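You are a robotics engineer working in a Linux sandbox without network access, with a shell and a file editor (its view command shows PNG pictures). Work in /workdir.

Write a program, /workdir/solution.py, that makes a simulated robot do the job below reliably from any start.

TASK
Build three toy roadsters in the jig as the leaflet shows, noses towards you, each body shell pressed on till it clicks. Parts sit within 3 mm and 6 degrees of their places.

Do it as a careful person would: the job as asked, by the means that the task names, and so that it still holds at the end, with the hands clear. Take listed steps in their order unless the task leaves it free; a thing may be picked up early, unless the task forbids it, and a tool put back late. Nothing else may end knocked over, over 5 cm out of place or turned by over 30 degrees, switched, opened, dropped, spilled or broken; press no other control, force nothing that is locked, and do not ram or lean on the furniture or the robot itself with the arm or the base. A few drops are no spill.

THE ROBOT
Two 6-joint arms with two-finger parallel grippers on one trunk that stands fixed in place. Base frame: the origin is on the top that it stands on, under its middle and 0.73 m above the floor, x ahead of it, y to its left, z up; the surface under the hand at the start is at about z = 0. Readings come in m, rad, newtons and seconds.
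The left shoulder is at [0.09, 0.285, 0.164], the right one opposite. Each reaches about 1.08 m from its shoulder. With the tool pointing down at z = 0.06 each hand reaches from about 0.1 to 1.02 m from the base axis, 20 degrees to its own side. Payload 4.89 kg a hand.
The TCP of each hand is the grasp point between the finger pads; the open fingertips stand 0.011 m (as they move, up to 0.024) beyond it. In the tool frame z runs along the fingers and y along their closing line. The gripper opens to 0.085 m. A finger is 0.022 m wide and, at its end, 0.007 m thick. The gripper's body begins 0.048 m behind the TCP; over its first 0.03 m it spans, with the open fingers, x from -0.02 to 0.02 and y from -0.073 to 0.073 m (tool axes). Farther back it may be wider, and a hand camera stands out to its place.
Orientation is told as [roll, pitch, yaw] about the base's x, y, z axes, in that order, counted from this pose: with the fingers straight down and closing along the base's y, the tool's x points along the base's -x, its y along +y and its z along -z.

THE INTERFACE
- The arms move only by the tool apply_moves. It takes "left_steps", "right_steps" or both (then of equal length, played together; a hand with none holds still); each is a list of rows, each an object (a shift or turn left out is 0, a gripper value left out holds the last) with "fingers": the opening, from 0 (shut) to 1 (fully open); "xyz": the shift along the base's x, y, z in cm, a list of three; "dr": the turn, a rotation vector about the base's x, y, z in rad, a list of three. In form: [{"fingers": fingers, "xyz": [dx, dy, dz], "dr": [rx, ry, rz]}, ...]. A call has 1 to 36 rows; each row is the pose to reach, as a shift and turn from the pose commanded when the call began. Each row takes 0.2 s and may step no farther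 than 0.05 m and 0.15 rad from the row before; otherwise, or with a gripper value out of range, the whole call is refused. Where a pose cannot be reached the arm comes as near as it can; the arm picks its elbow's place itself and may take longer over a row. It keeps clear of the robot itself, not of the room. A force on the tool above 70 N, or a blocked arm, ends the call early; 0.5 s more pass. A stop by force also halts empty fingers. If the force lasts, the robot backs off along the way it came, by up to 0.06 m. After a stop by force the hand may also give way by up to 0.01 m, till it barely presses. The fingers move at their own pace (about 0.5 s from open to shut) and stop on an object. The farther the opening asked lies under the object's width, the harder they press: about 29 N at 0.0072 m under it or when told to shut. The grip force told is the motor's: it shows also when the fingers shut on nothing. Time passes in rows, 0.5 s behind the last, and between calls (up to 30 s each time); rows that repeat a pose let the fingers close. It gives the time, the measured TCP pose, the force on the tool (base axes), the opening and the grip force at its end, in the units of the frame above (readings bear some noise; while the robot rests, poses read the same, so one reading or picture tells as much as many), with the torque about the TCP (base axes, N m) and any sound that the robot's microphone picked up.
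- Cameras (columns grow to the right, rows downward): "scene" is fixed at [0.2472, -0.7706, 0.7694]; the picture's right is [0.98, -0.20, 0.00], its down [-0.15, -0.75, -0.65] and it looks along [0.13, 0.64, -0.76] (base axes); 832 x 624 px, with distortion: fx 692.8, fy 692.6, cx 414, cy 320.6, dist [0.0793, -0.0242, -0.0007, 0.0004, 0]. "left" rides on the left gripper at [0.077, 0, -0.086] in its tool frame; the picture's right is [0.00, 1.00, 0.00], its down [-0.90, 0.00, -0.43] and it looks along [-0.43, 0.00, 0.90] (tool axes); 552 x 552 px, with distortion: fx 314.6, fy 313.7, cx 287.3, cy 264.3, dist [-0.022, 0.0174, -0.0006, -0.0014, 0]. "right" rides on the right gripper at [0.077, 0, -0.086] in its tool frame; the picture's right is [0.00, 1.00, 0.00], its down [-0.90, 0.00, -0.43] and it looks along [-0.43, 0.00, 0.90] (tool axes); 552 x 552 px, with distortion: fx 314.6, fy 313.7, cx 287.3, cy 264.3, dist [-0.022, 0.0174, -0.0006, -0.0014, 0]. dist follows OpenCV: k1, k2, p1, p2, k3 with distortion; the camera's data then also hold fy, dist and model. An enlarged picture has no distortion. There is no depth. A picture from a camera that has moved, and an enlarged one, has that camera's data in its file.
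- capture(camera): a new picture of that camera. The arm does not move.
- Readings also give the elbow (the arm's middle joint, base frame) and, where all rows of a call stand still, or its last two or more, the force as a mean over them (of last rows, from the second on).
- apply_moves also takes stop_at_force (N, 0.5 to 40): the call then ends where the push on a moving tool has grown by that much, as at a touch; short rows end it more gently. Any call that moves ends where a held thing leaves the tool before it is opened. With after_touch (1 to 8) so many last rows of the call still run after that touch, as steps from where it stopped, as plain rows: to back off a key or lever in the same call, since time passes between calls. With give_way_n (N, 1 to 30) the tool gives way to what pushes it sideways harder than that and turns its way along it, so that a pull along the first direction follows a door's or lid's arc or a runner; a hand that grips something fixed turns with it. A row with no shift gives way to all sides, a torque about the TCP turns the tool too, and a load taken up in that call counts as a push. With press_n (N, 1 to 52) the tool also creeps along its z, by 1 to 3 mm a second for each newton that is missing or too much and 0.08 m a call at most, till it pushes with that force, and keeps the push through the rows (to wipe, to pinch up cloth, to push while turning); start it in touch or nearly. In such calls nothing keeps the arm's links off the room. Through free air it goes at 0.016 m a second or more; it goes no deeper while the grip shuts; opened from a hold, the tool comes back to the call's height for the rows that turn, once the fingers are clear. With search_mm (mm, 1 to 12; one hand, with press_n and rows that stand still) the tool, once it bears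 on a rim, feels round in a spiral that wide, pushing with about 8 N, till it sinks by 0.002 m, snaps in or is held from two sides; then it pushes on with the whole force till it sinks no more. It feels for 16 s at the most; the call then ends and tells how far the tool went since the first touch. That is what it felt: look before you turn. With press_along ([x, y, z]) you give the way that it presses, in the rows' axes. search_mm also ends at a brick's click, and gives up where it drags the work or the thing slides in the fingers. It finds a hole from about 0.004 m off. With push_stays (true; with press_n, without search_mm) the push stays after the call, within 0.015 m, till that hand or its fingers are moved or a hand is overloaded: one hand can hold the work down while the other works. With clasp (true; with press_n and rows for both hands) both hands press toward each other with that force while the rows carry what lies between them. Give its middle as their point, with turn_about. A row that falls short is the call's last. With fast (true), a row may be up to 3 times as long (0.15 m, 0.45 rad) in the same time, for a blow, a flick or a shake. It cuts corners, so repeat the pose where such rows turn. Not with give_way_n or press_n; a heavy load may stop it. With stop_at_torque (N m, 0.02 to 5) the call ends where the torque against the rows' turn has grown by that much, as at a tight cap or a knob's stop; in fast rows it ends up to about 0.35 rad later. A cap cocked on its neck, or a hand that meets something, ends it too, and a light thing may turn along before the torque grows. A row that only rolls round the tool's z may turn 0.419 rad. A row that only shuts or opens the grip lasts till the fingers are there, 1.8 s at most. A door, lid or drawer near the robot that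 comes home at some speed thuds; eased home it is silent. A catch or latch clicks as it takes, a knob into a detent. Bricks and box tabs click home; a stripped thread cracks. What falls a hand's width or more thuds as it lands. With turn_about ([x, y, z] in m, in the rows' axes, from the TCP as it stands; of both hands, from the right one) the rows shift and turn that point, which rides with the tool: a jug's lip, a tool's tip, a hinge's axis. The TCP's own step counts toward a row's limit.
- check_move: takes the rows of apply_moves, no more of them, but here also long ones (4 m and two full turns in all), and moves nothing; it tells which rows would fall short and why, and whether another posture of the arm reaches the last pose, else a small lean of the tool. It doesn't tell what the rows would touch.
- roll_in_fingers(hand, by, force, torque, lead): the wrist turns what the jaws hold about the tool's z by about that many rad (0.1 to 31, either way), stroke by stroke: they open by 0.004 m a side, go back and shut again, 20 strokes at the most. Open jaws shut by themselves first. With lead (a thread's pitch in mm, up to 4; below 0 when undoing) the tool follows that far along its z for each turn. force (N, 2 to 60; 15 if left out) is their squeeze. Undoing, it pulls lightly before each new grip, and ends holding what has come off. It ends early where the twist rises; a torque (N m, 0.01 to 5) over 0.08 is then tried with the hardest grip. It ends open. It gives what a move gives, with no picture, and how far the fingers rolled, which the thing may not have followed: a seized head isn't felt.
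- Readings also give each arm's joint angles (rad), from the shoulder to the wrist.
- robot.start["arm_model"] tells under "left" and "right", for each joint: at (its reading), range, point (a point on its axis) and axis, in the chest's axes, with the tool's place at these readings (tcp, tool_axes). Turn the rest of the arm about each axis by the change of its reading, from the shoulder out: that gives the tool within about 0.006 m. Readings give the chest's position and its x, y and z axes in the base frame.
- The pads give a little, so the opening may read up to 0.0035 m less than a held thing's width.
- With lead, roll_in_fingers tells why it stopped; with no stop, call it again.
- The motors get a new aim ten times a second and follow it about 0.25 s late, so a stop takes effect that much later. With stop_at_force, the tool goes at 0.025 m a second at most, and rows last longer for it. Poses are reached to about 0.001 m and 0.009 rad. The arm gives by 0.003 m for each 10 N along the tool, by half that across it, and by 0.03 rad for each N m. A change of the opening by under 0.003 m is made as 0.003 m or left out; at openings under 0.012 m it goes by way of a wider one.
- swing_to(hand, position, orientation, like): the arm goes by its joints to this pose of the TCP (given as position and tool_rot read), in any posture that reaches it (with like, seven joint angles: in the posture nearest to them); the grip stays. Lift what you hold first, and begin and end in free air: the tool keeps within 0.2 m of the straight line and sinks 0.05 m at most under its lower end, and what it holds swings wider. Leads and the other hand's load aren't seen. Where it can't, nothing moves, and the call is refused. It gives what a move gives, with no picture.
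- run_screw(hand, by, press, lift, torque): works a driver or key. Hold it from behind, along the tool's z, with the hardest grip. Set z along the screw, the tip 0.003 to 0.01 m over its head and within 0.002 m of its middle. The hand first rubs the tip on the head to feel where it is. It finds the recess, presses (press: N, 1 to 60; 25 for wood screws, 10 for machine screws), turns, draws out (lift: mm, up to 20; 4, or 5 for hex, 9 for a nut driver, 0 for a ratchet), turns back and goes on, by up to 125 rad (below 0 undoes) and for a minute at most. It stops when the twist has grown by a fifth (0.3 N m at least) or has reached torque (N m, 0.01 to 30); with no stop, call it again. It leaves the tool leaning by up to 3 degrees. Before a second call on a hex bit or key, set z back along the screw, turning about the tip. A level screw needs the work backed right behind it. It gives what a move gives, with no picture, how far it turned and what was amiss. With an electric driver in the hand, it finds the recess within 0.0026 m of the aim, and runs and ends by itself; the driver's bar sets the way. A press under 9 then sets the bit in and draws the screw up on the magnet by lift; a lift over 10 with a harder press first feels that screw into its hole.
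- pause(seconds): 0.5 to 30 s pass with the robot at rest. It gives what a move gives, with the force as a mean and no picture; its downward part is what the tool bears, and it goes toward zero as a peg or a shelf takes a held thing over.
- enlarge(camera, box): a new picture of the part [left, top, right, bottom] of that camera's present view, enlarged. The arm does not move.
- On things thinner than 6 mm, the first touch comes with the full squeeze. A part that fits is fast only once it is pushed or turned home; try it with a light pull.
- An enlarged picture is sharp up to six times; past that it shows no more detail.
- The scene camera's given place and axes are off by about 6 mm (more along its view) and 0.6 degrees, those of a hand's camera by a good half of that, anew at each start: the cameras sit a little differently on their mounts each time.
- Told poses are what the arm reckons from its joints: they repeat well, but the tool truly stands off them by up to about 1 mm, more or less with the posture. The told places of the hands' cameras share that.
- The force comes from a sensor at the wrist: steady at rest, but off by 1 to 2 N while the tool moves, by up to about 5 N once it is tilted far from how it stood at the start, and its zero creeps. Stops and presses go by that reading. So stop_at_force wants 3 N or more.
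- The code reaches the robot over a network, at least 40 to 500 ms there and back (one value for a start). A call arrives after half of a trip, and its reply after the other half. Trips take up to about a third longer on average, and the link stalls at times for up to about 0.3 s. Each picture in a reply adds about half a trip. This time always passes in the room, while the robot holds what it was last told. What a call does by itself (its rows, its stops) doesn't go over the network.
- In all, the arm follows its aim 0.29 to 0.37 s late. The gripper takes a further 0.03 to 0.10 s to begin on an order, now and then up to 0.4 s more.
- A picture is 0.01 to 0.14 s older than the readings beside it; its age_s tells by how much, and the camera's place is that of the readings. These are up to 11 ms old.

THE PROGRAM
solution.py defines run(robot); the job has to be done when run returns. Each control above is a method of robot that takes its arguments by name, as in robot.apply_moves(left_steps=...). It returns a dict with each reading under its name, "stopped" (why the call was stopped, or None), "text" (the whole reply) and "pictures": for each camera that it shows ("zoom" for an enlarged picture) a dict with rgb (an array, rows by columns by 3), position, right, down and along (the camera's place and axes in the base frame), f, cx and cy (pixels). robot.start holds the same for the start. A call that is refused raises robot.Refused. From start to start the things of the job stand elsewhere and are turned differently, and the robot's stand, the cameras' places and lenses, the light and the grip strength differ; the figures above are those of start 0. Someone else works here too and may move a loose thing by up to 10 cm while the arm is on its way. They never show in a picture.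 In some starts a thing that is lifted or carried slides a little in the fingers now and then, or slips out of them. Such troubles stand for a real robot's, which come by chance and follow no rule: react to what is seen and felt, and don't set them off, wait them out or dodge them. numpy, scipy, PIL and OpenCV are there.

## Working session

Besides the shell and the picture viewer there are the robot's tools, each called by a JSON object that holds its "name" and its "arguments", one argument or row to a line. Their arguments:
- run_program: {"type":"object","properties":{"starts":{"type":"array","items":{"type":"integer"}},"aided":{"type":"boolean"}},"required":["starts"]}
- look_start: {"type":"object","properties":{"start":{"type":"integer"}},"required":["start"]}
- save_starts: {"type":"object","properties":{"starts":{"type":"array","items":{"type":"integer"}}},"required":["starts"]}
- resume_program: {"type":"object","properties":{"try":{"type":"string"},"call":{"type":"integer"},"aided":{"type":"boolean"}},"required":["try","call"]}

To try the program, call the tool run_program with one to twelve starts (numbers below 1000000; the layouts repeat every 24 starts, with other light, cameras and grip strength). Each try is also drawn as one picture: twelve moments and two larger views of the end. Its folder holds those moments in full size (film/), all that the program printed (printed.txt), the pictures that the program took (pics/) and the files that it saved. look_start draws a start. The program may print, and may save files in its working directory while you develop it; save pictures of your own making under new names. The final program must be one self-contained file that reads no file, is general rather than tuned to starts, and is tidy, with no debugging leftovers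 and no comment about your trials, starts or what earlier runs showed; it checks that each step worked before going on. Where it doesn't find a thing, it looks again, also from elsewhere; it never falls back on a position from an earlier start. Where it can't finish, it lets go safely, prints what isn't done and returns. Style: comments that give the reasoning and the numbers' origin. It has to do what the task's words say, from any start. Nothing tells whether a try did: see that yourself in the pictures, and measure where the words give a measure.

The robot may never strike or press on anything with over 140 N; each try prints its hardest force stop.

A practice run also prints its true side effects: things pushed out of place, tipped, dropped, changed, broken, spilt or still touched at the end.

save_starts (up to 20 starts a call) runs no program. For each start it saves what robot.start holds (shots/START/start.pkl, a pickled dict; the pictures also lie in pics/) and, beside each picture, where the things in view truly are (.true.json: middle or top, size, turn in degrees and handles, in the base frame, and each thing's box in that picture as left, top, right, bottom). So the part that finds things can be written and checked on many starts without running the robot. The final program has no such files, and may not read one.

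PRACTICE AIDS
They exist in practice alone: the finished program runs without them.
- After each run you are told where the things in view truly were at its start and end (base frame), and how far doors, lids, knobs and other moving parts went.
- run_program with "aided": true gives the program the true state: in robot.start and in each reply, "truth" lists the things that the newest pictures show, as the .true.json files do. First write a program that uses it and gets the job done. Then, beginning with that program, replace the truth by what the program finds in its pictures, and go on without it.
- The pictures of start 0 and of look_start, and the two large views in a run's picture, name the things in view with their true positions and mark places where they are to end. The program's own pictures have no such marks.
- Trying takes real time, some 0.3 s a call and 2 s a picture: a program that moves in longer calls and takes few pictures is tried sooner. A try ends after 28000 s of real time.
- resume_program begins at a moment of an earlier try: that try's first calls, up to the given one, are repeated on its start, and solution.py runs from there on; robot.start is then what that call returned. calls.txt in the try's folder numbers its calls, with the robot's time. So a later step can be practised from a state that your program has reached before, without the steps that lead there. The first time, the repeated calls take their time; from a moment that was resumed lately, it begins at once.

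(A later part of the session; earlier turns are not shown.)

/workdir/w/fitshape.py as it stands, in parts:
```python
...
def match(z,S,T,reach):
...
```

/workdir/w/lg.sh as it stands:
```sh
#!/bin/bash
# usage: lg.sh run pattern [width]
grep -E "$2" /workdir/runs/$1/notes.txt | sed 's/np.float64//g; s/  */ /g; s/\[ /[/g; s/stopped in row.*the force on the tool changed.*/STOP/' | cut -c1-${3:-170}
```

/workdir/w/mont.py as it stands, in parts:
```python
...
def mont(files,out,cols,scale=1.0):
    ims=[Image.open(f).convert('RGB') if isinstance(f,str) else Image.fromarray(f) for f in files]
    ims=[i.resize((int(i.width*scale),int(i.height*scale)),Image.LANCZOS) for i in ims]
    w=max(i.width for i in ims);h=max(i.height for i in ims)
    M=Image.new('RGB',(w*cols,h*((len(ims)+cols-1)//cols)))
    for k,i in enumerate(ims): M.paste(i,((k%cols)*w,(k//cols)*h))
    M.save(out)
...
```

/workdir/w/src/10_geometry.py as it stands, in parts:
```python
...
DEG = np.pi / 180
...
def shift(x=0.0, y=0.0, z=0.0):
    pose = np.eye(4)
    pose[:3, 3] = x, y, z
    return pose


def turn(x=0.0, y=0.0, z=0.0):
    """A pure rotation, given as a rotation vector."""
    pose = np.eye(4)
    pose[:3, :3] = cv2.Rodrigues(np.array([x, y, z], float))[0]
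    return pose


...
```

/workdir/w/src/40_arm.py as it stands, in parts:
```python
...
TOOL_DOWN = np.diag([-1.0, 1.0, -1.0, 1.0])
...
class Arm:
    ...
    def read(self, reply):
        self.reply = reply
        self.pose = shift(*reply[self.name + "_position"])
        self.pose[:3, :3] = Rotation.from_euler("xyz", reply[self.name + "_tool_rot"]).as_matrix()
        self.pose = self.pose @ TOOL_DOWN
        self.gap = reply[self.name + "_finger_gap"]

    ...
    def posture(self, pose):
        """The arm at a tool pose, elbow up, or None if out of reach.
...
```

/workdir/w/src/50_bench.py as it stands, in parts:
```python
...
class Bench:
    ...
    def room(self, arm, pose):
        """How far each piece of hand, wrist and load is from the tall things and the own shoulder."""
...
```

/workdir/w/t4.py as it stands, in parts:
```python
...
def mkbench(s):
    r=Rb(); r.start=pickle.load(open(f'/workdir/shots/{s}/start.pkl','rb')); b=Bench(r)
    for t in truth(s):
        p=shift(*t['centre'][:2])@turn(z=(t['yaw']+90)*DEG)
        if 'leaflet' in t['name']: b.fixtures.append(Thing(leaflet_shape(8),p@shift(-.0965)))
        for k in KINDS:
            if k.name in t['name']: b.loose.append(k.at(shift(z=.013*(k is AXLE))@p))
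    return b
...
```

```bash
cd /workdir; grep -n TROUBLE runs/013_start16/notes.txt | cut -c1-150; awk '/grip|locate|closed|held|TROUBLE|laid|draw out|stray|stop/' runs/013_start16/notes.txt | sed -n 9,75p | cut -c1-210
```

```text
31:[30 c79 210s] TROUBLE  chassis of roadster 2 the fingers did not get hold of the chassis as planned 
50:[49 c126 388s] TROUBLE  chassis of roadster 3 the fingers did not get hold of the chassis as planned 
66:[65 c175 634s] TROUBLE  chassis of roadster 3 the fingers did not get hold of the chassis as planned 
82:[81 c222 869s] TROUBLE  chassis of roadster 3 the fingers did not get hold of the chassis as planned 
99:[98 c270 1108s] TROUBLE  chassis of roadster 3 the chassis has to be laid down and taken anew 
112:[111 c296 1188s] TROUBLE  chassis of roadster 3 the chassis has to be laid down and taken anew 
121:[120 c318 1264s] TROUBLE  chassis of roadster 3 the chassis has to be laid down and taken anew 
[28 c74 199s] locate [0.79] chassis [239.4 220.6 -0.5 -0.2 -0.1 1.2] [0.8 -0.1 -0.7 -0.0 -0.0 0.6] TRUE [239, 220, 7] y1 t0
[29 c77 206s] closed  28.10 [-0.3 0.3 -2.3 -0.3 -0.0 0.2] [0.3, 0.5, 3.9] 0.10 
[30 c79 210s] TROUBLE  chassis of roadster 2 the fingers did not get hold of the chassis as planned 
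[32 c87 238s] stray [0.73, 0.66] chassis [239.6 220.9 0.0] 0.73 [285.6 261.1 6.9 -171.6 6.2 13.4] 0.72 [285.7 260.9 7.4 -171.3 6.6 14.2] 0.70 [282.9 261.7 7.8 -171.8 2.4 40.3] TRUE [284, 262, 7] y-5 t0
[37 c100 319s] grip  left 0.46 pinch 0 [0.0 10.0 0.0] 48.00 [283.8 261.4 -0.5 -0.0 0.1 -4.9] 
[38 c103 340s] locate [0.73, 0.0] chassis [284.6 261.5 -0.6 0.0 0.3 -5.0] [0.7 0.2 -0.1 0.0 0.2 -0.1] TRUE [284, 262, 7] y-5 t0
[39 c106 349s] closed  36.00 [0.3 -0.2 -0.0 0.0 -0.2 -0.1] [-0.5, 0.4, 0.2] 39.70 
[40 c107 349s] held [0.8] stayed 0.80 [0.1 -0.0 0.3 0.0 -0.5 -0.1] 0.81 [-0.0 -0.0 0.5 0.0 -0.3 -0.1] 36.00 TRUE [284, 261, 7] y-5 t0
[41 c110 355s] held [0.84] stayed 0.84 [-0.0 -0.0 0.0 -0.0 0.2 0.0] 0.84 [-0.1 -0.0 0.1 -0.1 0.2 0.0] 36.00 TRUE [280, -30, 63] y0 t0
[45 c117 370s] grip  right 7.15 pinch 4 [-64.5 0.0 168.0] 32.90 [152.8 324.3 -1.0 0.1 0.3 -0.2] 
[46 c120 377s] locate [0.76] chassis [152.0 324.1 -1.0 0.1 0.3 -0.2] [-0.8 -0.3 -0.0 -0.0 0.1 0.0] TRUE [152, 324, 7] y0 t0
[47 c123 384s] closed  19.90 [0.4 -0.3 -0.1 0.3 -0.2 0.2] [0.3, -1.0, -0.2] 30.80 
[48 c124 384s] held [0.41] SLID 0.34 [-0.0 -0.2 -0.4 0.4 -0.6 0.7] 0.41 [0.0 1.9 -9.1 7.2 -0.6 1.2] 19.90 TRUE [152, 322, 7] y4 t0
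[49 c126 388s] TROUBLE  chassis of roadster 3 the fingers did not get hold of the chassis as planned 
[51 c134 421s] stray [0.83, 0.7] chassis [189.2 308.3 0.0] 0.83 [151.5 322.4 6.4 179.2 5.3 12.6] 0.83 [151.5 322.4 7.7 -179.0 -5.4 -14.2] 0.83 [151.5 322.4 7.7 -179.0 -5.4 -14.2] TRUE [152, 322, 7] y4 t0
[61 c166 602s] grip  left 5.15 pinch 4 [-64.5 0.0 168.0] 32.90 [151.8 321.6 -0.9 0.1 0.2 3.6] 
[62 c169 622s] locate [0.68] chassis [152.5 322.7 -0.9 0.1 0.5 3.7] [0.8 1.1 0.0 0.0 0.3 0.1] TRUE [152, 322, 7] y4 t0
[63 c172 630s] closed  20.40 [0.4 0.8 -0.1 0.2 -0.3 0.1] [0.2, 1.3, 0.8] 32.10 
[64 c173 630s] held [0.48] stayed 0.48 [-0.1 0.1 0.0 0.9 -0.1 0.8] 0.49 [-0.1 0.3 -0.3 9.8 0.2 0.9] 20.40 TRUE [152, 321, 7] y6 t0
[65 c175 634s] TROUBLE  chassis of roadster 3 the fingers did not get hold of the chassis as planned 
[67 c181 657s] stray [0.82, 0.76] chassis [191.7 309.3 0.0] 0.82 [152.1 321.4 6.5 179.0 8.8 12.0] 0.81 [152.1 321.3 6.7 -178.9 -8.9 -12.3] 0.81 [152.1 321.4 6.8 178.2 8.7 12.5] TRUE [152, 321, 7] y6 t0
[77 c213 836s] grip  left 5.03 pinch 4 [-64.5 0.0 168.0] 32.90 [152.6 321.0 -0.9 0.1 0.1 5.9] 
[78 c216 857s] locate [0.7] chassis [153.1 321.8 -0.7 0.2 0.4 6.0] [0.6 0.7 0.2 0.1 0.3 0.1] TRUE [152, 321, 7] y6 t0
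[79 c219 864s] closed  20.40 [-0.0 -0.1 -0.3 0.4 0.1 0.1] [0.3, 2.4, 2.7] 32.10 
[80 c220 864s] held [0.46] stayed 0.46 [-0.1 0.2 -0.1 0.8 -0.3 0.6] 0.49 [0.0 0.4 -0.0 12.5 -0.6 0.6] 20.40 TRUE [152, 320, 7] y8 t0
[81 c222 869s] TROUBLE  chassis of roadster 3 the fingers did not get hold of the chassis as planned 
[83 c228 893s] stray [0.81, 0.76] chassis [192.5 309.3 0.0] 0.81 [152.2 320.3 6.5 -179.0 -12.4 -12.4] 0.81 [152.2 320.3 6.4 -179.0 -12.4 -12.3] 0.80 [152.2 320.2 7.8 -177.6 -12.5 -13.8] TRUE [152, 320, 7] y8 t0
[93 c260 1074s] grip  left 5.03 pinch 4 [-64.5 0.0 168.0] 32.90 [152.7 320.1 -0.9 0.1 0.1 8.2] 
[94 c263 1096s] locate [0.7] chassis [152.6 320.9 -1.6 -0.4 2.2 8.4] [0.1 0.8 -0.7 -0.3 2.1 0.3] TRUE [152, 320, 7] y8 t0
[95 c266 1104s] closed  20.40 [0.1 0.3 -2.1 -0.1 0.0 -0.3] [1.0, 2.2, 6.7] 31.10 
[96 c267 1104s] held [0.78] SLID 0.74 [-0.1 -0.7 0.4 -0.1 0.4 0.6] 0.78 [0.1 -0.9 1.3 0.3 -0.7 0.5] 20.40 TRUE [153, 320, 7] y9 t1
[97 c268 1104s] draw out  [7.0 -21.0 0.0] 
[98 c270 1108s] TROUBLE  chassis of roadster 3 the chassis has to be laid down and taken anew 
[99 c273 1116s] laid  [219.9 240.2 -0.2 0.1 -0.0 9.0] 0.00 
[101 c281 1137s] stray [0.82, 0.65] chassis [219.2 240.1 0.0] 0.82 [217.7 238.7 6.8 -174.5 -14.9 -20.2] 0.82 [217.5 238.6 7.5 -174.4 -14.8 -21.5] 0.82 [217.7 238.7 6.7 -174.5 -14.9 -20.0] TRUE [219, 239, 7] y10
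[103 c283 1163s] grip  right 0.85 pinch 1 [18.8 -0.0 179.0] 48.00 [217.7 238.7 6.8 -174.5 -14.9 -20.2] 
[104 c286 1169s] locate [0.64] chassis [219.6 239.7 7.0 -178.5 -15.7 -7.9] [2.0 -0.7 0.3 -2.4 -8.4 -0.4] TRUE [219, 239, 7] y10 t0
[105 c286 1169s] grip  right 0.63 pinch 1 [0.0 10.0 0.0] 48.00 [219.6 239.7 7.0 -178.5 -15.7 -7.9] 
[106 c289 1176s] locate [0.63] chassis [217.7 239.7 8.4 178.1 15.0 -6.2] [-1.8 -0.3 -1.5 -1.0 -9.1 0.4] TRUE [219, 239, 7] y10 t0
[107 c289 1176s] grip  right 0.57 pinch 1 [0.0 0.0 0.0] 48.00 [217.7 239.7 8.4 178.1 15.0 -6.2] 
[108 c292 1179s] locate [0.63] chassis [221.0 240.2 9.2 178.6 15.6 -14.8] [3.3 0.1 -1.1 1.4 -5.3 -0.4] TRUE [219, 239, 7] y10 t0
[109 c295 1188s] closed  36.00 [-0.2 -0.3 -0.5 -0.1 0.1 -0.1] [0.7, -0.7, 1.0] 40.10 
[110 c296 1188s] held [0.68] SLID 0.55 [0.4 -0.1 0.0 -0.1 0.1 -0.2] 0.68 [0.0 -0.1 6.9 0.1 8.8 -0.2] 36.00 TRUE [219, 239, 7] y10 t0
[111 c296 1188s] TROUBLE  chassis of roadster 3 the chassis has to be laid down and taken anew 
[112 c299 1196s] laid  [220.2 239.7 26.9 -127.7 -11.3 5.4] -128.00 
[114 c309 1224s] stray [0.82, 0.64] chassis [218.5 244.8 0.0] 0.82 [217.9 245.1 6.0 -177.4 -6.1 -19.6] 0.81 [217.7 245.1 6.5 178.6 5.9 21.3] 0.81 [217.7 245.1 6.5 178.6 5.9 21.3] TRUE [220, 246, 7] y4 t0
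[116 c311 1251s] grip  right 0.68 pinch 1 [18.8 -0.0 179.0] 48.00 [217.9 245.1 6.0 -177.4 -6.1 -19.6] 
[117 c314 1257s] locate [0.63] chassis [220.0 245.7 6.5 -179.7 -6.6 -7.2] [2.2 -0.5 -0.1 -1.0 -8.1 -0.3] TRUE [220, 246, 7] y4 t0
[118 c317 1264s] closed  36.00 [0.4 -0.5 -0.5 -0.1 0.2 -0.1] [0.3, -0.5, 0.9] 40.30 
[119 c318 1264s] held [0.6] SLID 0.46 [-0.2 0.0 -0.1 -0.0 0.2 -0.1] 0.60 [-8.7 0.1 -4.8 -0.1 16.0 -0.1] 36.00 TRUE [219, 246, 7] y4 t0
[120 c318 1264s] TROUBLE  chassis of roadster 3 the chassis has to be laid down and taken anew 
[121 c321 1271s] laid  [219.7 240.1 32.2 171.9 6.4 0.7] 172.00 
[123 c331 1299s] stray [0.78, 0.67] chassis [219.0 239.1 0.0] 0.78 [221.8 236.9 6.0 -177.6 -9.4 -19.9] 0.78 [221.8 236.9 6.0 -177.6 -9.4 -19.7] 0.78 [221.8 236.9 6.0 -177.6 -9.4 -19.7] TRUE [223, 237, 7] y6 t0
[125 c333 1328s] grip  right 0.62 pinch 1 [0.0 10.0 0.0] 48.00 [221.8 236.9 6.0 -177.6 -9.4 -19.9] 
[126 c336 1334s] locate [0.55] chassis [223.9 237.6 2.9 -179.7 -10.0 1.7] [1.5 -0.4 3.5 -0.2 -13.9 -0.3] TRUE [223, 237, 7] y6 t0
[130 c349 1404s] grip  right 0.73 pinch 0 [0.0 0.0 0.0] 48.00 [223.3 237.1 -0.7 -0.1 -0.1 6.0] 
[131 c352 1410s] locate [0.8] chassis [224.0 237.8 -0.6 -0.1 -0.1 6.4] [0.8 0.6 0.2 0.0 -0.0 0.4] TRUE [223, 237, 7] y6 t0
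[132 c355 1417s] closed  36.00 [-0.2 -0.2 -0.5 -0.3 0.1 -0.1] [0.0, 0.1, 0.9] 40.30 
[133 c356 1417s] held [0.81] stayed 0.81 [0.3 0.1 0.0 -0.1 -0.1 -0.1] 0.75 [0.0 0.1 -0.9 -0.1 1.4 -0.1] 36.00 TRUE [223, 237, 7] y6 t0
[134 c359 1422s] held [0.81] stayed 0.81 [0.1 -0.0 -0.2 -0.2 -0.1 -0.0] 0.81 [0.2 -0.0 -0.4 -0.2 -0.2 -0.0] 36.00 TRUE [280, 57, 63] y0 t0
[138 c366 1437s] grip  left -0.00 pinch 0 [0.0 0.0 0.0] 57.80 [369.4 206.4 12.3 -0.5 -0.4 80.5] 
[139 c369 1443s] locate [0.84, 0.32] wheel axle [370.1 207.3 12.8 -0.0 -0.0 80.3] [1.0 -0.5 0.5 0.6 -0.0 -0.2] TRUE [370, 207, 13] y80 t2
[140 c372 1450s] closed  45.60 [-0.3 -0.2 -0.3 0.2 0.0 -0.2] [1.4, 0.5, 0.1] 36.00 
[141 c373 1450s] held [0.82] stayed 0.82 [0.1 0.0 0.1 0.1 -0.0 -0.0] 0.82 [0.1 0.0 -0.0 0.1 -0.0 0.0] 45.60 TRUE [371, 207, 13] y81 t2
[142 c376 1457s] held [0.83] stayed 0.83 [0.2 -0.0 0.1 0.0 -0.0 -0.1] 0.85 [0.5 -0.0 -0.3 0.1 -0.0 -0.1] 45.60 TRUE [315, -118, 65] y0 t2
[146 c381 1466s] grip  left -0.49 pinch 0 [0.0 0.0 0.0] 57.80 [364.1 175.2 12.2 -0.4 -0.4 80.2] 
[147 c384 1471s] locate [0.87, 0.0] wheel axle [364.6 175.5 12.8 -0.1 -0.1 80.4] [0.4 -0.4 0.7 0.4 -0.0 0.2] TRUE [365, 176, 13] y81 t3
```

View /workdir/runs/013_start16/film.png

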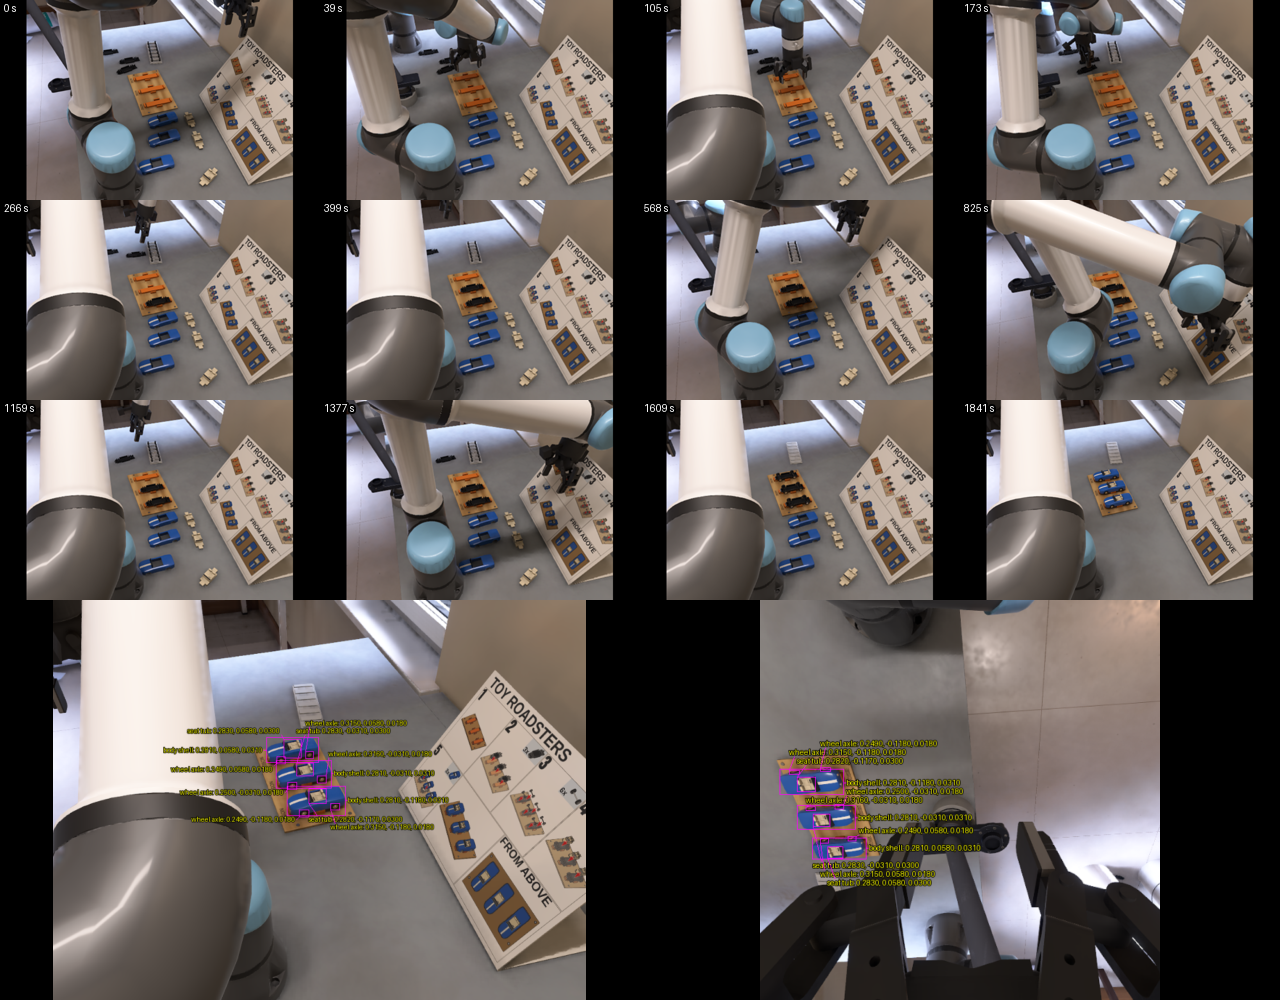

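```bash
cd /workdir; cat w/off.py; python3 w/off.py 013_start16 46 48 64 80 96 51
```

```text
import pickle,sys,time,glob,json
for f in sorted(glob.glob('/workdir/w/src/*.py')): exec(compile(open(f).read(),f,'exec'))
sys.path.insert(0,'/workdir/w'); from mont import mont
from PIL import Image
np.set_printoptions(suppress=True,precision=2,linewidth=200)
TOLD=shift(.077,0,-.086)@turn(y=-25.5*DEG)@turn(z=np.pi/2)
KIND={k.name:k for k in (CHASSIS,AXLE,TUB,SHELL)}
def six(p): return np.concatenate([p[:3,3]/MM,rotation_vector(p)/DEG])
def note(*a): pass
def rundir(r): return sorted(glob.glob(f'/workdir/runs/{r}'))[0]
class Run:
    def __init__(s,r):
        s.d=rundir(r); s.log=pickle.load(open(s.d+'/log.pkl','rb')); s.pics=sorted(glob.glob(s.d+'/pics/*_zoom.png'),key=lambda p:int(p.split('/')[-1].split('_')[0]))
    def view(s,n,mount=None):
        e=s.log[n]; f=f"{s.d}/v{e['pic']}.jpg"
        rgb=np.array(Image.open(f if glob.glob(f) else s.pics[e['pic']]).convert('RGB'))
        return View(dict(rgb=rgb,f=e['f'],cx=e['centre'][0],cy=e['centre'][1]),Thing(hand_shape(round(e['gap']/MM)),e['tool']),inverse(e['tool'])@e['camera'] if mount is None else mount)
    def things(s,n): return [KIND[k].at(p) if k in KIND else Thing(JIG if k=='jig' else LEAFLET,p) for k,p in s.log[n]['things']]
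def draw(v,things,label='',im=None,col=None,r=10):
    if im is None: im=v.image.astype(np.uint8)
    for i,t in enumerate(things):
        pts=v.outline([t],[o for o in things if o is not t])[0]
        for u in v.project(pts): cv2.circle(im,tuple((u*16).astype(int)),r,col or ((0,255,0) if t.kind else (0,255,255)),-1,cv2.LINE_AA,4)
    cv2.putText(im,label,(4,18),0,.6,(255,0,0),2)
    return im
if __name__=='__main__':
    R=Run(sys.argv[1]); ns=[]
    for a in sys.argv[2:]:
        ns+=list(range(int(a.split('-')[0]),int(a.split('-')[-1])+1))
    ims=[draw(R.view(n),R.things(n),f"{n} {R.log[n]['tag']}") for n in ns if n<len(R.log) and 'pic' in R.log[n]]
    c=2 if len(ims)<=4 else 3 if len(ims)<=9 else 4
    mont(ims,'/workdir/w/a.png',c,1 if c<4 else .75)
```

View /workdir/w/a.png

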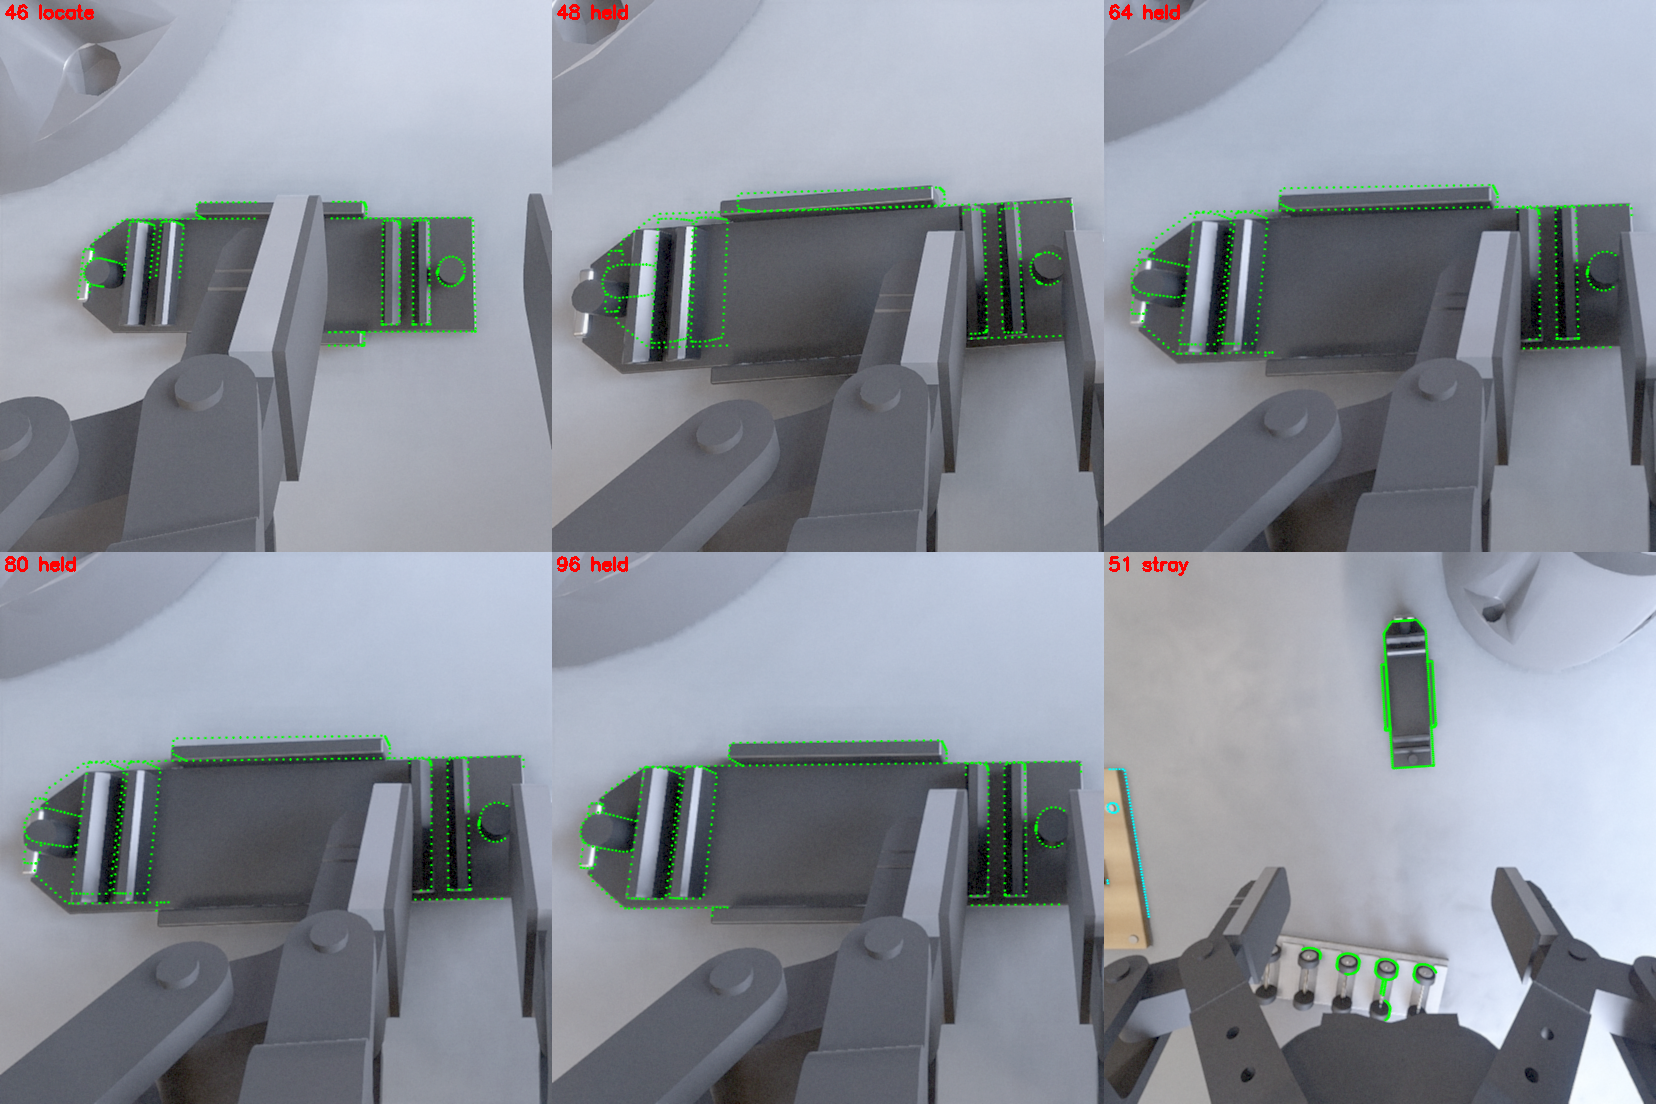

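```bash
cd /workdir; cat > w/stat.py <<'E'
import sys,glob,re,collections,numpy as np
np.set_printoptions(suppress=True,precision=1,linewidth=200)
D=collections.defaultdict(list)
for pat in sys.argv[1:]:
  for f in sorted(glob.glob(f'/workdir/runs/{pat}*/notes.txt')):
    kind=None
    for l in open(f):
        m=re.match(r'\[(\d+) c\d+ \d+s\] (\w+) ',l)
        if not m: continue
        tag=m.group(2); br=[np.array([float(x) for x in b.replace(',',' ').split()]) for b in re.findall(r'\[([-\d., ]+)\]',l)]
        where=f.split('/')[-2]+':'+m.group(1)
        if tag=='locate': kind=re.search(r'chassis|axle|tub|shell',l).group(0); D['locate',kind].append((where,np.r_[br[0][0]*100,br[1][2:5]]))
        if tag=='held': D['held',kind].append((where,np.r_[br[0][0]*100, 'SLID' in l]))
        if tag=='seated': D['seated',kind].append((where,np.r_[br[0][0]*100,br[1]]))
        if tag=='touch': D['touch',kind].append((where,np.r_[br[0],br[1][2]]))
        if tag=='final': D['final',''].append((where,np.r_[br[0][0]*100,br[1],br[2]]))
for k in sorted(D):
    a=np.array([x for _,x in D[k]])
    print(*k,len(a),'min',a.min(0),'med',np.median(a,0),'max',a.max(0),D[k][a[:,0].argmin()][0])
E
python3 w/stat.py 013; w/lg.sh 013_start1 'TROUBLE|stray' ; grep -B4 TROUBLE runs/013_start1/notes.txt | cut -c1-200;  grep -B4 -A4 TROUBLE runs/013_start20/notes.txt | cut -c1-200; cat runs/013*/notes.txt | grep check: | cut -c1-140 | sed 's/[0-9.]\+/N/g' | sort | uniq -c
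```

```text
final  18 min [75.  -0.1 -0.7 -0.4 -0.2 -0.1 -0.2] med [80.   0.2 -0.3  0.   0.   0.1  0.2] max [87.   0.4  0.4  0.6  0.1  0.3  0.7] 013_start1:159
held axle 73 min [75.  0.] med [90.  0.] max [94.  1.] 013_start11:64
held chassis 43 min [41.  0.] med [81.  0.] max [89.  1.] 013_start16:48
held shell 37 min [75.  0.] med [84.  0.] max [89.  1.] 013_start1:149
held tub 40 min [63.  0.] med [83.  0.] max [89.  1.] 013_start20:122
locate axle 36 min [81.  12.5 -0.3 -0.4] med [88.  12.8 -0.1 -0.1] max [93.  13.3  0.3  0.3] 013_start20:42
locate chassis 30 min [  55.    -1.6 -179.7  -15.7] med [73.  -0.3 -0.1  0.2] max [ 82.    9.2 178.6  15.6] 013_start16:126
locate shell 18 min [72.  -0.4 -0.5 -0.2] med [81.  -0.1 -0.1  0. ] max [85.   0.2  0.6  0.2] 013_start6:134
locate tub 24 min [  56.    -0.9   -0.2 -169.5] med [80.5 -0.2  0.   0.1] max [84.  16.3 19.5  0.3] 013_start20:116
seated axle 36 min [68.  -0.7 -0.8 -0.1 -0.6 -0.  -0.7] med [84.  -0.2 -0.1  0.   0.   0.  -0.1] max [90.   0.5  0.3  0.6  0.6 -0.   0.3] 013_start11:84
seated chassis 18 min [70.  -0.3 -0.6 -0.3 -0.8 -0.2 -0.3] med [75.   0.1  0.2 -0.1 -0.1  0.1  0. ] max [80.   0.7  0.4  0.2  0.4  0.6  0.3] 013_start1:32
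seated shell 18 min [75.  -0.9 -0.6 -1.2 -0.4 -0.3 -0.2] med [83.5  0.1 -0.3 -0.3 -0.1  0.   0.2] max [87.   0.6 -0.1 -0.   0.3  0.4  0.5] 013_start16:241
seated tub 18 min [72.  -0.3 -0.5 -0.  -0.4 -0.2 -0.3] med [76.5  0.2  0.1  0.2  0.1  0.   0. ] max [82.   0.6  0.5  0.4  0.5  0.2  0.5] 013_start19:97
touch axle 36 min [-0.3 -0.7  0.5 -0.2 -0.3 -0.3 -1. ] med [ 0.2  0.   1.   0.  -0.1  0.  -0.2] max [0.7 0.5 1.7 0.3 0.2 0.3 1.2] 013_start1:81
touch chassis 18 min [-0.5 -0.3 -0.7 -0.2 -0.3 -0.3  0.1] med [ 0.1  0.2 -0.2  0.  -0.1  0.1  3.5] max [0.7 0.6 0.7 0.1 0.2 0.3 5.1] 013_start6:23
touch shell 18 min [-0.2 -0.7  0.2 -0.3 -0.2 -0.2  0.4] med [ 0.2 -0.2  0.9  0.   0.   0.1  1.4] max [1.1 0.2 1.3 0.2 0.2 0.3 6.4] 013_start1:129
touch tub 18 min [-0.4 -0.4 -0.7 -0.2 -0.2 -0.3 -0.4] med [ 0.2  0.1 -0.2  0.   0.1  0.1  3.4] max [0.5 0.6 0.4 0.2 0.3 0.3 6.2] 013_start19:112
[36 c93 224s] TROUBLE chassis of roadster 3 the fingers did not get hold of the chassis as planned 
[38 c101 250s] stray [0.79, 0.0] chassis [241.0 334.4 0.0] 0.79 [272.2 414.5 -2.1 -161.0 33.6 -6.7] 0.79 [272.2 414.6 -2.2 -161.1 33.7 -6.8] 0.78 [272.5 414.7 -2.6 -163.6
[32 c85 209s] seated [0.7, 0.83] chassis of roadster 2 [0.0 0.2 -0.0 -0.8 -0.2 0.1] jig [0.1 -0.1 0.1 0.0 0.0 0.0] TRUE [281, -30, 21] y0 t0
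[33 c85 209s] grip  right 0.77 pinch 0 [0.0 0.0 180.0] 48.00 [241.3 333.5 -0.8 -0.0 0.0 -24.1] 
[34 c88 215s] locate [0.78] chassis [240.8 334.1 -0.0 -0.2 0.2 -23.7] [-0.7 0.3 0.8 -0.2 0.1 0.4] TRUE [240, 335, 7] y-24 t0
[35 c91 221s] closed  27.60 [0.1 0.3 0.8 0.2 0.2 0.2] [0.5, -0.3, 0.2] 0.00 
[36 c93 224s] TROUBLE  chassis of roadster 3 the fingers did not get hold of the chassis as planned 
[106 c225 413s] locate [0.8, 0.0] seat tub [118.3 -301.1 -0.7 -0.2 0.2 -32.4] [-0.0 1.2 -0.2 -0.2 -0.1 0.1] TRUE [118, -301, 13] y-33 t0
[107 c228 419s] closed  30.80 [0.2 -0.5 0.2 0.0 0.0 0.1] [-1.1, 1.5, 0.1] 43.10 
[108 c229 419s] held [0.87] stayed 0.87 [-0.3 0.3 -0.1 0.3 0.1 -0.0] 0.87 [-0.3 0.3 0.1 0.3 0.0 -0.0] 30.80 TRUE [118, -302, 13] y-33 t0
[109 c230 419s] draw out  [0.0 14.0 0.0] 
[110 c232 423s] TROUBLE  seat tub of roadster 3 the seat tub has to be laid down and taken anew 
[111 c235 431s] laid  [430.0 -0.2 0.3 0.1 0.1 12.7] 0.00 
[112 c240 438s] survey  hell0.89 hell0.81 hell0.80  tub0.73 
[113 c243 449s] stray [0.79, 0.78] seat tub [430.1 -0.2 0.0] 0.79 [430.4 -0.7 10.7 15.9 -155.7 5.4] 0.73 [430.6 -0.3 -1.0 0.5 -0.3 12.8] 0.73 [430.6 -0.3 -1.0 0.5 -0.3 12.8] TRUE [431, -1, 13] y13 t0
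[114 c243 449s] survey  hell0.89 hell0.81 hell0.80  tub0.79 
--
[119 c249 484s] grip  right 1.67 pinch 1 [18.8 -0.0 179.0] 40.00 [433.1 0.1 16.3 19.5 -169.5 3.7] 
[120 c252 491s] locate [0.71, 0.0] seat tub [431.6 -0.0 12.2 18.8 -168.4 0.4] [0.7 0.4 4.3 -2.3 0.9 0.2] TRUE [431, -1, 13] y13 t0
[121 c255 496s] closed  28.10 [-0.8 0.2 -0.3 -0.0 0.2 -0.1] [0.8, 0.0, 0.2] 34.60 
[122 c256 496s] held [0.63] SLID 0.45 [-0.3 0.1 -0.1 -0.0 0.3 0.2] 0.63 [-4.1 0.1 2.7 -0.4 -8.8 0.4] 28.10 TRUE [431, -1, 13] y13 t0
[123 c256 496s] TROUBLE  seat tub of roadster 3 the seat tub has to be laid down and taken anew 
[124 c259 505s] stop  right stopped in row 10 (right hand): the arm was blocked (forearm on something outside); the commanded pose is now the measured one 28.10 [417.4 -15.6 54.5 57.2 -19.8 -30.9] 
[125 c259 505s] laid  [431.5 -3.3 44.2 40.5 137.5 79.5] 120.00 
[126 c266 516s] survey  hell0.89 hell0.81 hell0.80  tub0.72 
[127 c269 527s] stray [0.72, 0.82] seat tub [437.4 5.9 0.0] 0.72 [434.3 -3.1 -1.2 0.3 -1.6 -43.9] 0.72 [434.3 -3.1 -1.3 0.2 -1.6 -43.9] 0.72 [434.3 -3.1 -1.6 -0.1 -1.5 -43.9] TRUE [433, -3, 13] y-44 t
```

```bash
cd /workdir; ls runs/013_start20 runs/013_start20/film; sed -n 255,263p runs/013_start20/calls.txt | cut -c1-300; cat w/t4.py | head -40; ls runs/013_start20/pics | sed -n 1,10p; ls runs/013_start20/pics | wc -l
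```

```text
runs/013_start20:
calls.txt
film
film.png
log.pkl
notes.txt
pics
printed.txt
solution.py

runs/013_start20/film:
00_0s.png
01_24s.png
02_62s.png
03_100s.png
04_161s.png
05_195s.png
06_243s.png
07_287s.png
08_359s.png
09_448s.png
10_551s.png
11_668s.png
255 496.4 s apply_moves
256 496.6 s enlarge
257 497.3 s check_move
258 501.6 s apply_moves
259 504.9 s apply_moves
260 506.3 s apply_moves
261 507.6 s apply_moves
262 507.7 s check_move
263 512.5 s apply_moves
exec(open('/workdir/w/off.py').read().split("if __name")[0])
def truth(s):
    out=[]
    for c in ('scene','left','right'):
        for t in json.load(open(f'/workdir/shots/{s}/pics/000_{c}.true.json'))['things']:
            if not any(np.allclose(t['centre'],u['centre']) for u in out): out.append(t)
    return out
class Rb: pass
def mkbench(s):
    r=Rb(); r.start=pickle.load(open(f'/workdir/shots/{s}/start.pkl','rb')); b=Bench(r)
    for t in truth(s):
        p=shift(*t['centre'][:2])@turn(z=(t['yaw']+90)*DEG)
        if 'leaflet' in t['name']: b.fixtures.append(Thing(leaflet_shape(8),p@shift(-.0965)))
        for k in KINDS:
            if k.name in t['name']: b.loose.append(k.at(shift(z=.013*(k is AXLE))@p))
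    return b
if __name__=='__main__':
  rng=np.random.default_rng(0); C=collections.Counter(); t=time.time()
  for s in range(24):
    b=mkbench(s); line=[]
    for p in b.loose:
        if p.kind is AXLE: continue
        home=p.pose
        for trial in range(2):
            if trial:
                a=rng.uniform(0,7); p.pose=shift(*rng.uniform(.05,.1)*np.array([np.cos(a),np.sin(a)]))@home
                if any(o.distance(apply(p.pose,p.shape.points)).min()<.004 for o in b.loose+b.fixtures if o is not p): continue
            g=min(grips(b,p,p.kind.pinches[:1],shift(.28,0,.016)),key=lambda g:g.cost,default=None); way='direct'
            if not g: g=min(grips(b,p,p.kind.pinches),key=lambda g:g.cost,default=None); way='interim' if g else 'NONE'
            C[trial,way]+=1
            if way!='direct' or g.cost>5: line.append(f'{"moved " if trial else ""}{p.kind.name[-4:]}{p.pose[:2,3]} {heading(p.pose)/DEG:.0f} {way} {g and round(g.cost,1)}')
        p.pose=home
    if line: print(s,'; '.join(line))
  print(C,time.time()-t)
000_left.json
000_left.png
000_right.json
000_right.png
000_scene.json
000_scene.png
005_zoom.json
005_zoom.png
009_zoom.json
009_zoom.png
178
```

View /workdir/runs/013_start20/film.png

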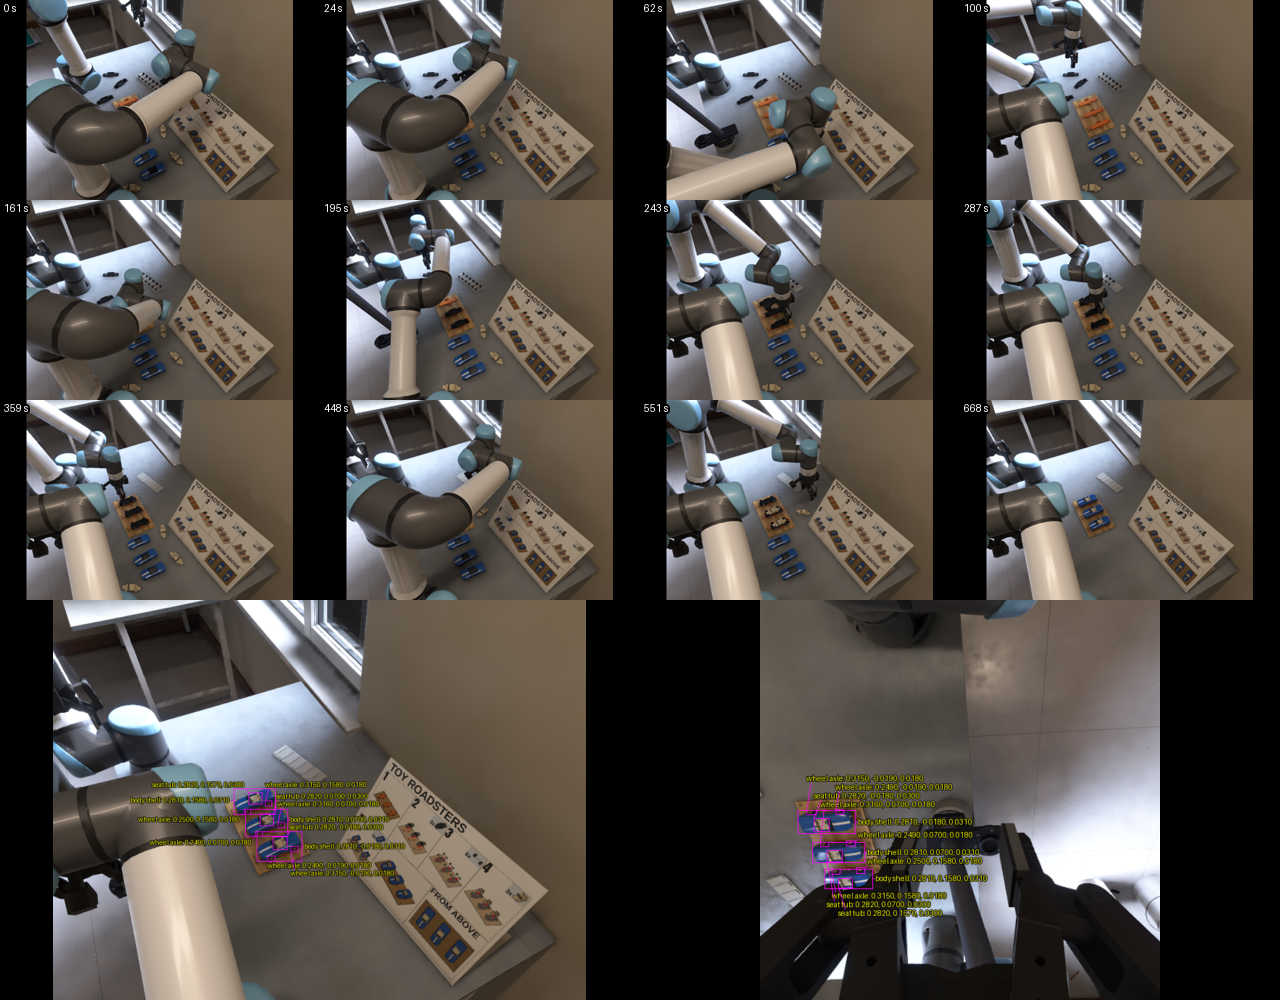

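```bash
cd /workdir; cat > w/t9.py <<'E'
exec(open('/workdir/w/t4.py').read().rsplit("if __name",1)[0])
b=mkbench(20); arm=b.arms[0]
pose=shift(.4174,-.0156,.0545)@turn(*np.array([57.2,-19.8,-30.9])*DEG)@TOOL_DOWN
p=arm.posture(pose); print(np.round(p.balls*1000), p.shoulder, b.room(arm,pose))
print(arm.robot.start['arm_model']['right'])
print(b.fixtures[-1].corners)
E
python3 w/t9.py
```

```text
[[ 361.  -92.  110.   45.]
 [ 302.  -38.  101.   35.]
 [ 331. -134.  140.   50.]
 [ 294. -184.  177.   60.]
 [ 425.   -3.   80.   20.]
 [ 409.  -28.   29.   20.]
 [ 402.  -34.  123.   26.]
 [ 377.  -74.   42.   26.]
 [ 241. -205.   94.   60.]
 [ 290. -330.   94.   60.]] [ 0.01 -0.3   0.16] [0.05 0.1  0.09 0.09 0.05 0.03 0.03 0.02 0.07 0.08]
{'at': [0.41975, 0.05707, 0.0, 1.77221, 1.83155, 1.57149, 0.41975], 'range': [[-2.96706, 2.96706], [-1.65806, 1.95477], [0.0, 0.0], [0.03491, 2.86234], [-1.15192, 4.76475], [-2.96706, 2.96706], [-3.05433, 3.05433]], 'point': [[0.06, -0.42, 0.0], [0.0038, -0.294, 0.0], [0.0038, -0.294, 0.0], [0.0793, -0.4037, 0.4243], [0.4253, -0.2493, 0.3242], [0.3736, -0.1333, 0.3242], [0.4651, -0.0925, 0.2244]], 'axis': [[0.0, 0.0, 1.0], [-0.4076, 0.9132, 0.0], [0.0, 0.0, 0.0], [-0.4076, 0.9132, 0.0], [0.4076, -0.9132, 0.0], [-0.9132, -0.4076, -0.0024], [0.0025, 0.0003, -1.0]], 'slides': [False, False, False, False, False, False, False], 'tcp': [0.4655, -0.0925, 0.0823], 'tool_axes': [[-1.0, -0.0001, -0.0025], [-0.0001, 1.0, 0.0003], [0.0025, 0.0003, -1.0]]}
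[[ 0.47 -0.5   0.  ]
 [ 0.66 -0.48  0.  ]
 [ 0.6  -0.49  0.26]
 [ 0.42 -0.09  0.  ]
 [ 0.61 -0.06  0.  ]
 [ 0.55 -0.07  0.26]]
```

```bash
cd /workdir; cat > w/t10.py <<'E'
exec(open('/workdir/w/t4.py').read().rsplit("if __name",1)[0])
ims=[]
for s in range(0,24,2):
    p=pickle.load(open(f'/workdir/shots/{s}/start.pkl','rb'))['pictures']['scene']
    im=p['rgb'].copy(); R=np.array([p['right'],p['down'],p['along']])
    def pr(P): 
        q=(np.array(P)-p['position'])@R.T; return cv2.projectPoints(q,np.zeros(3),np.zeros(3),np.array([[p['f'],0,p['cx']],[0,p['f'],p['cy']],[0,0,1.]]),np.array(p['dist'],float))[0][:,0].astype(np.int32)
    for x,c in ((0,(255,255,0)),(.6,(0,255,0)),(.7,(255,0,0)),(.8,(0,255,255))):
        cv2.polylines(im,[pr([(x,y,0) for y in np.linspace(-.6,.8,20)])],False,c,2)
    for y in (.6,.8): cv2.polylines(im,[pr([(x,y,0) for x in np.linspace(0,.8,20)])],False,(255,0,255),2)
    ims.append(im)
mont(ims,'/workdir/w/a.png',4,.45)
E
python3 w/t10.py
```

```text
(no output)
```

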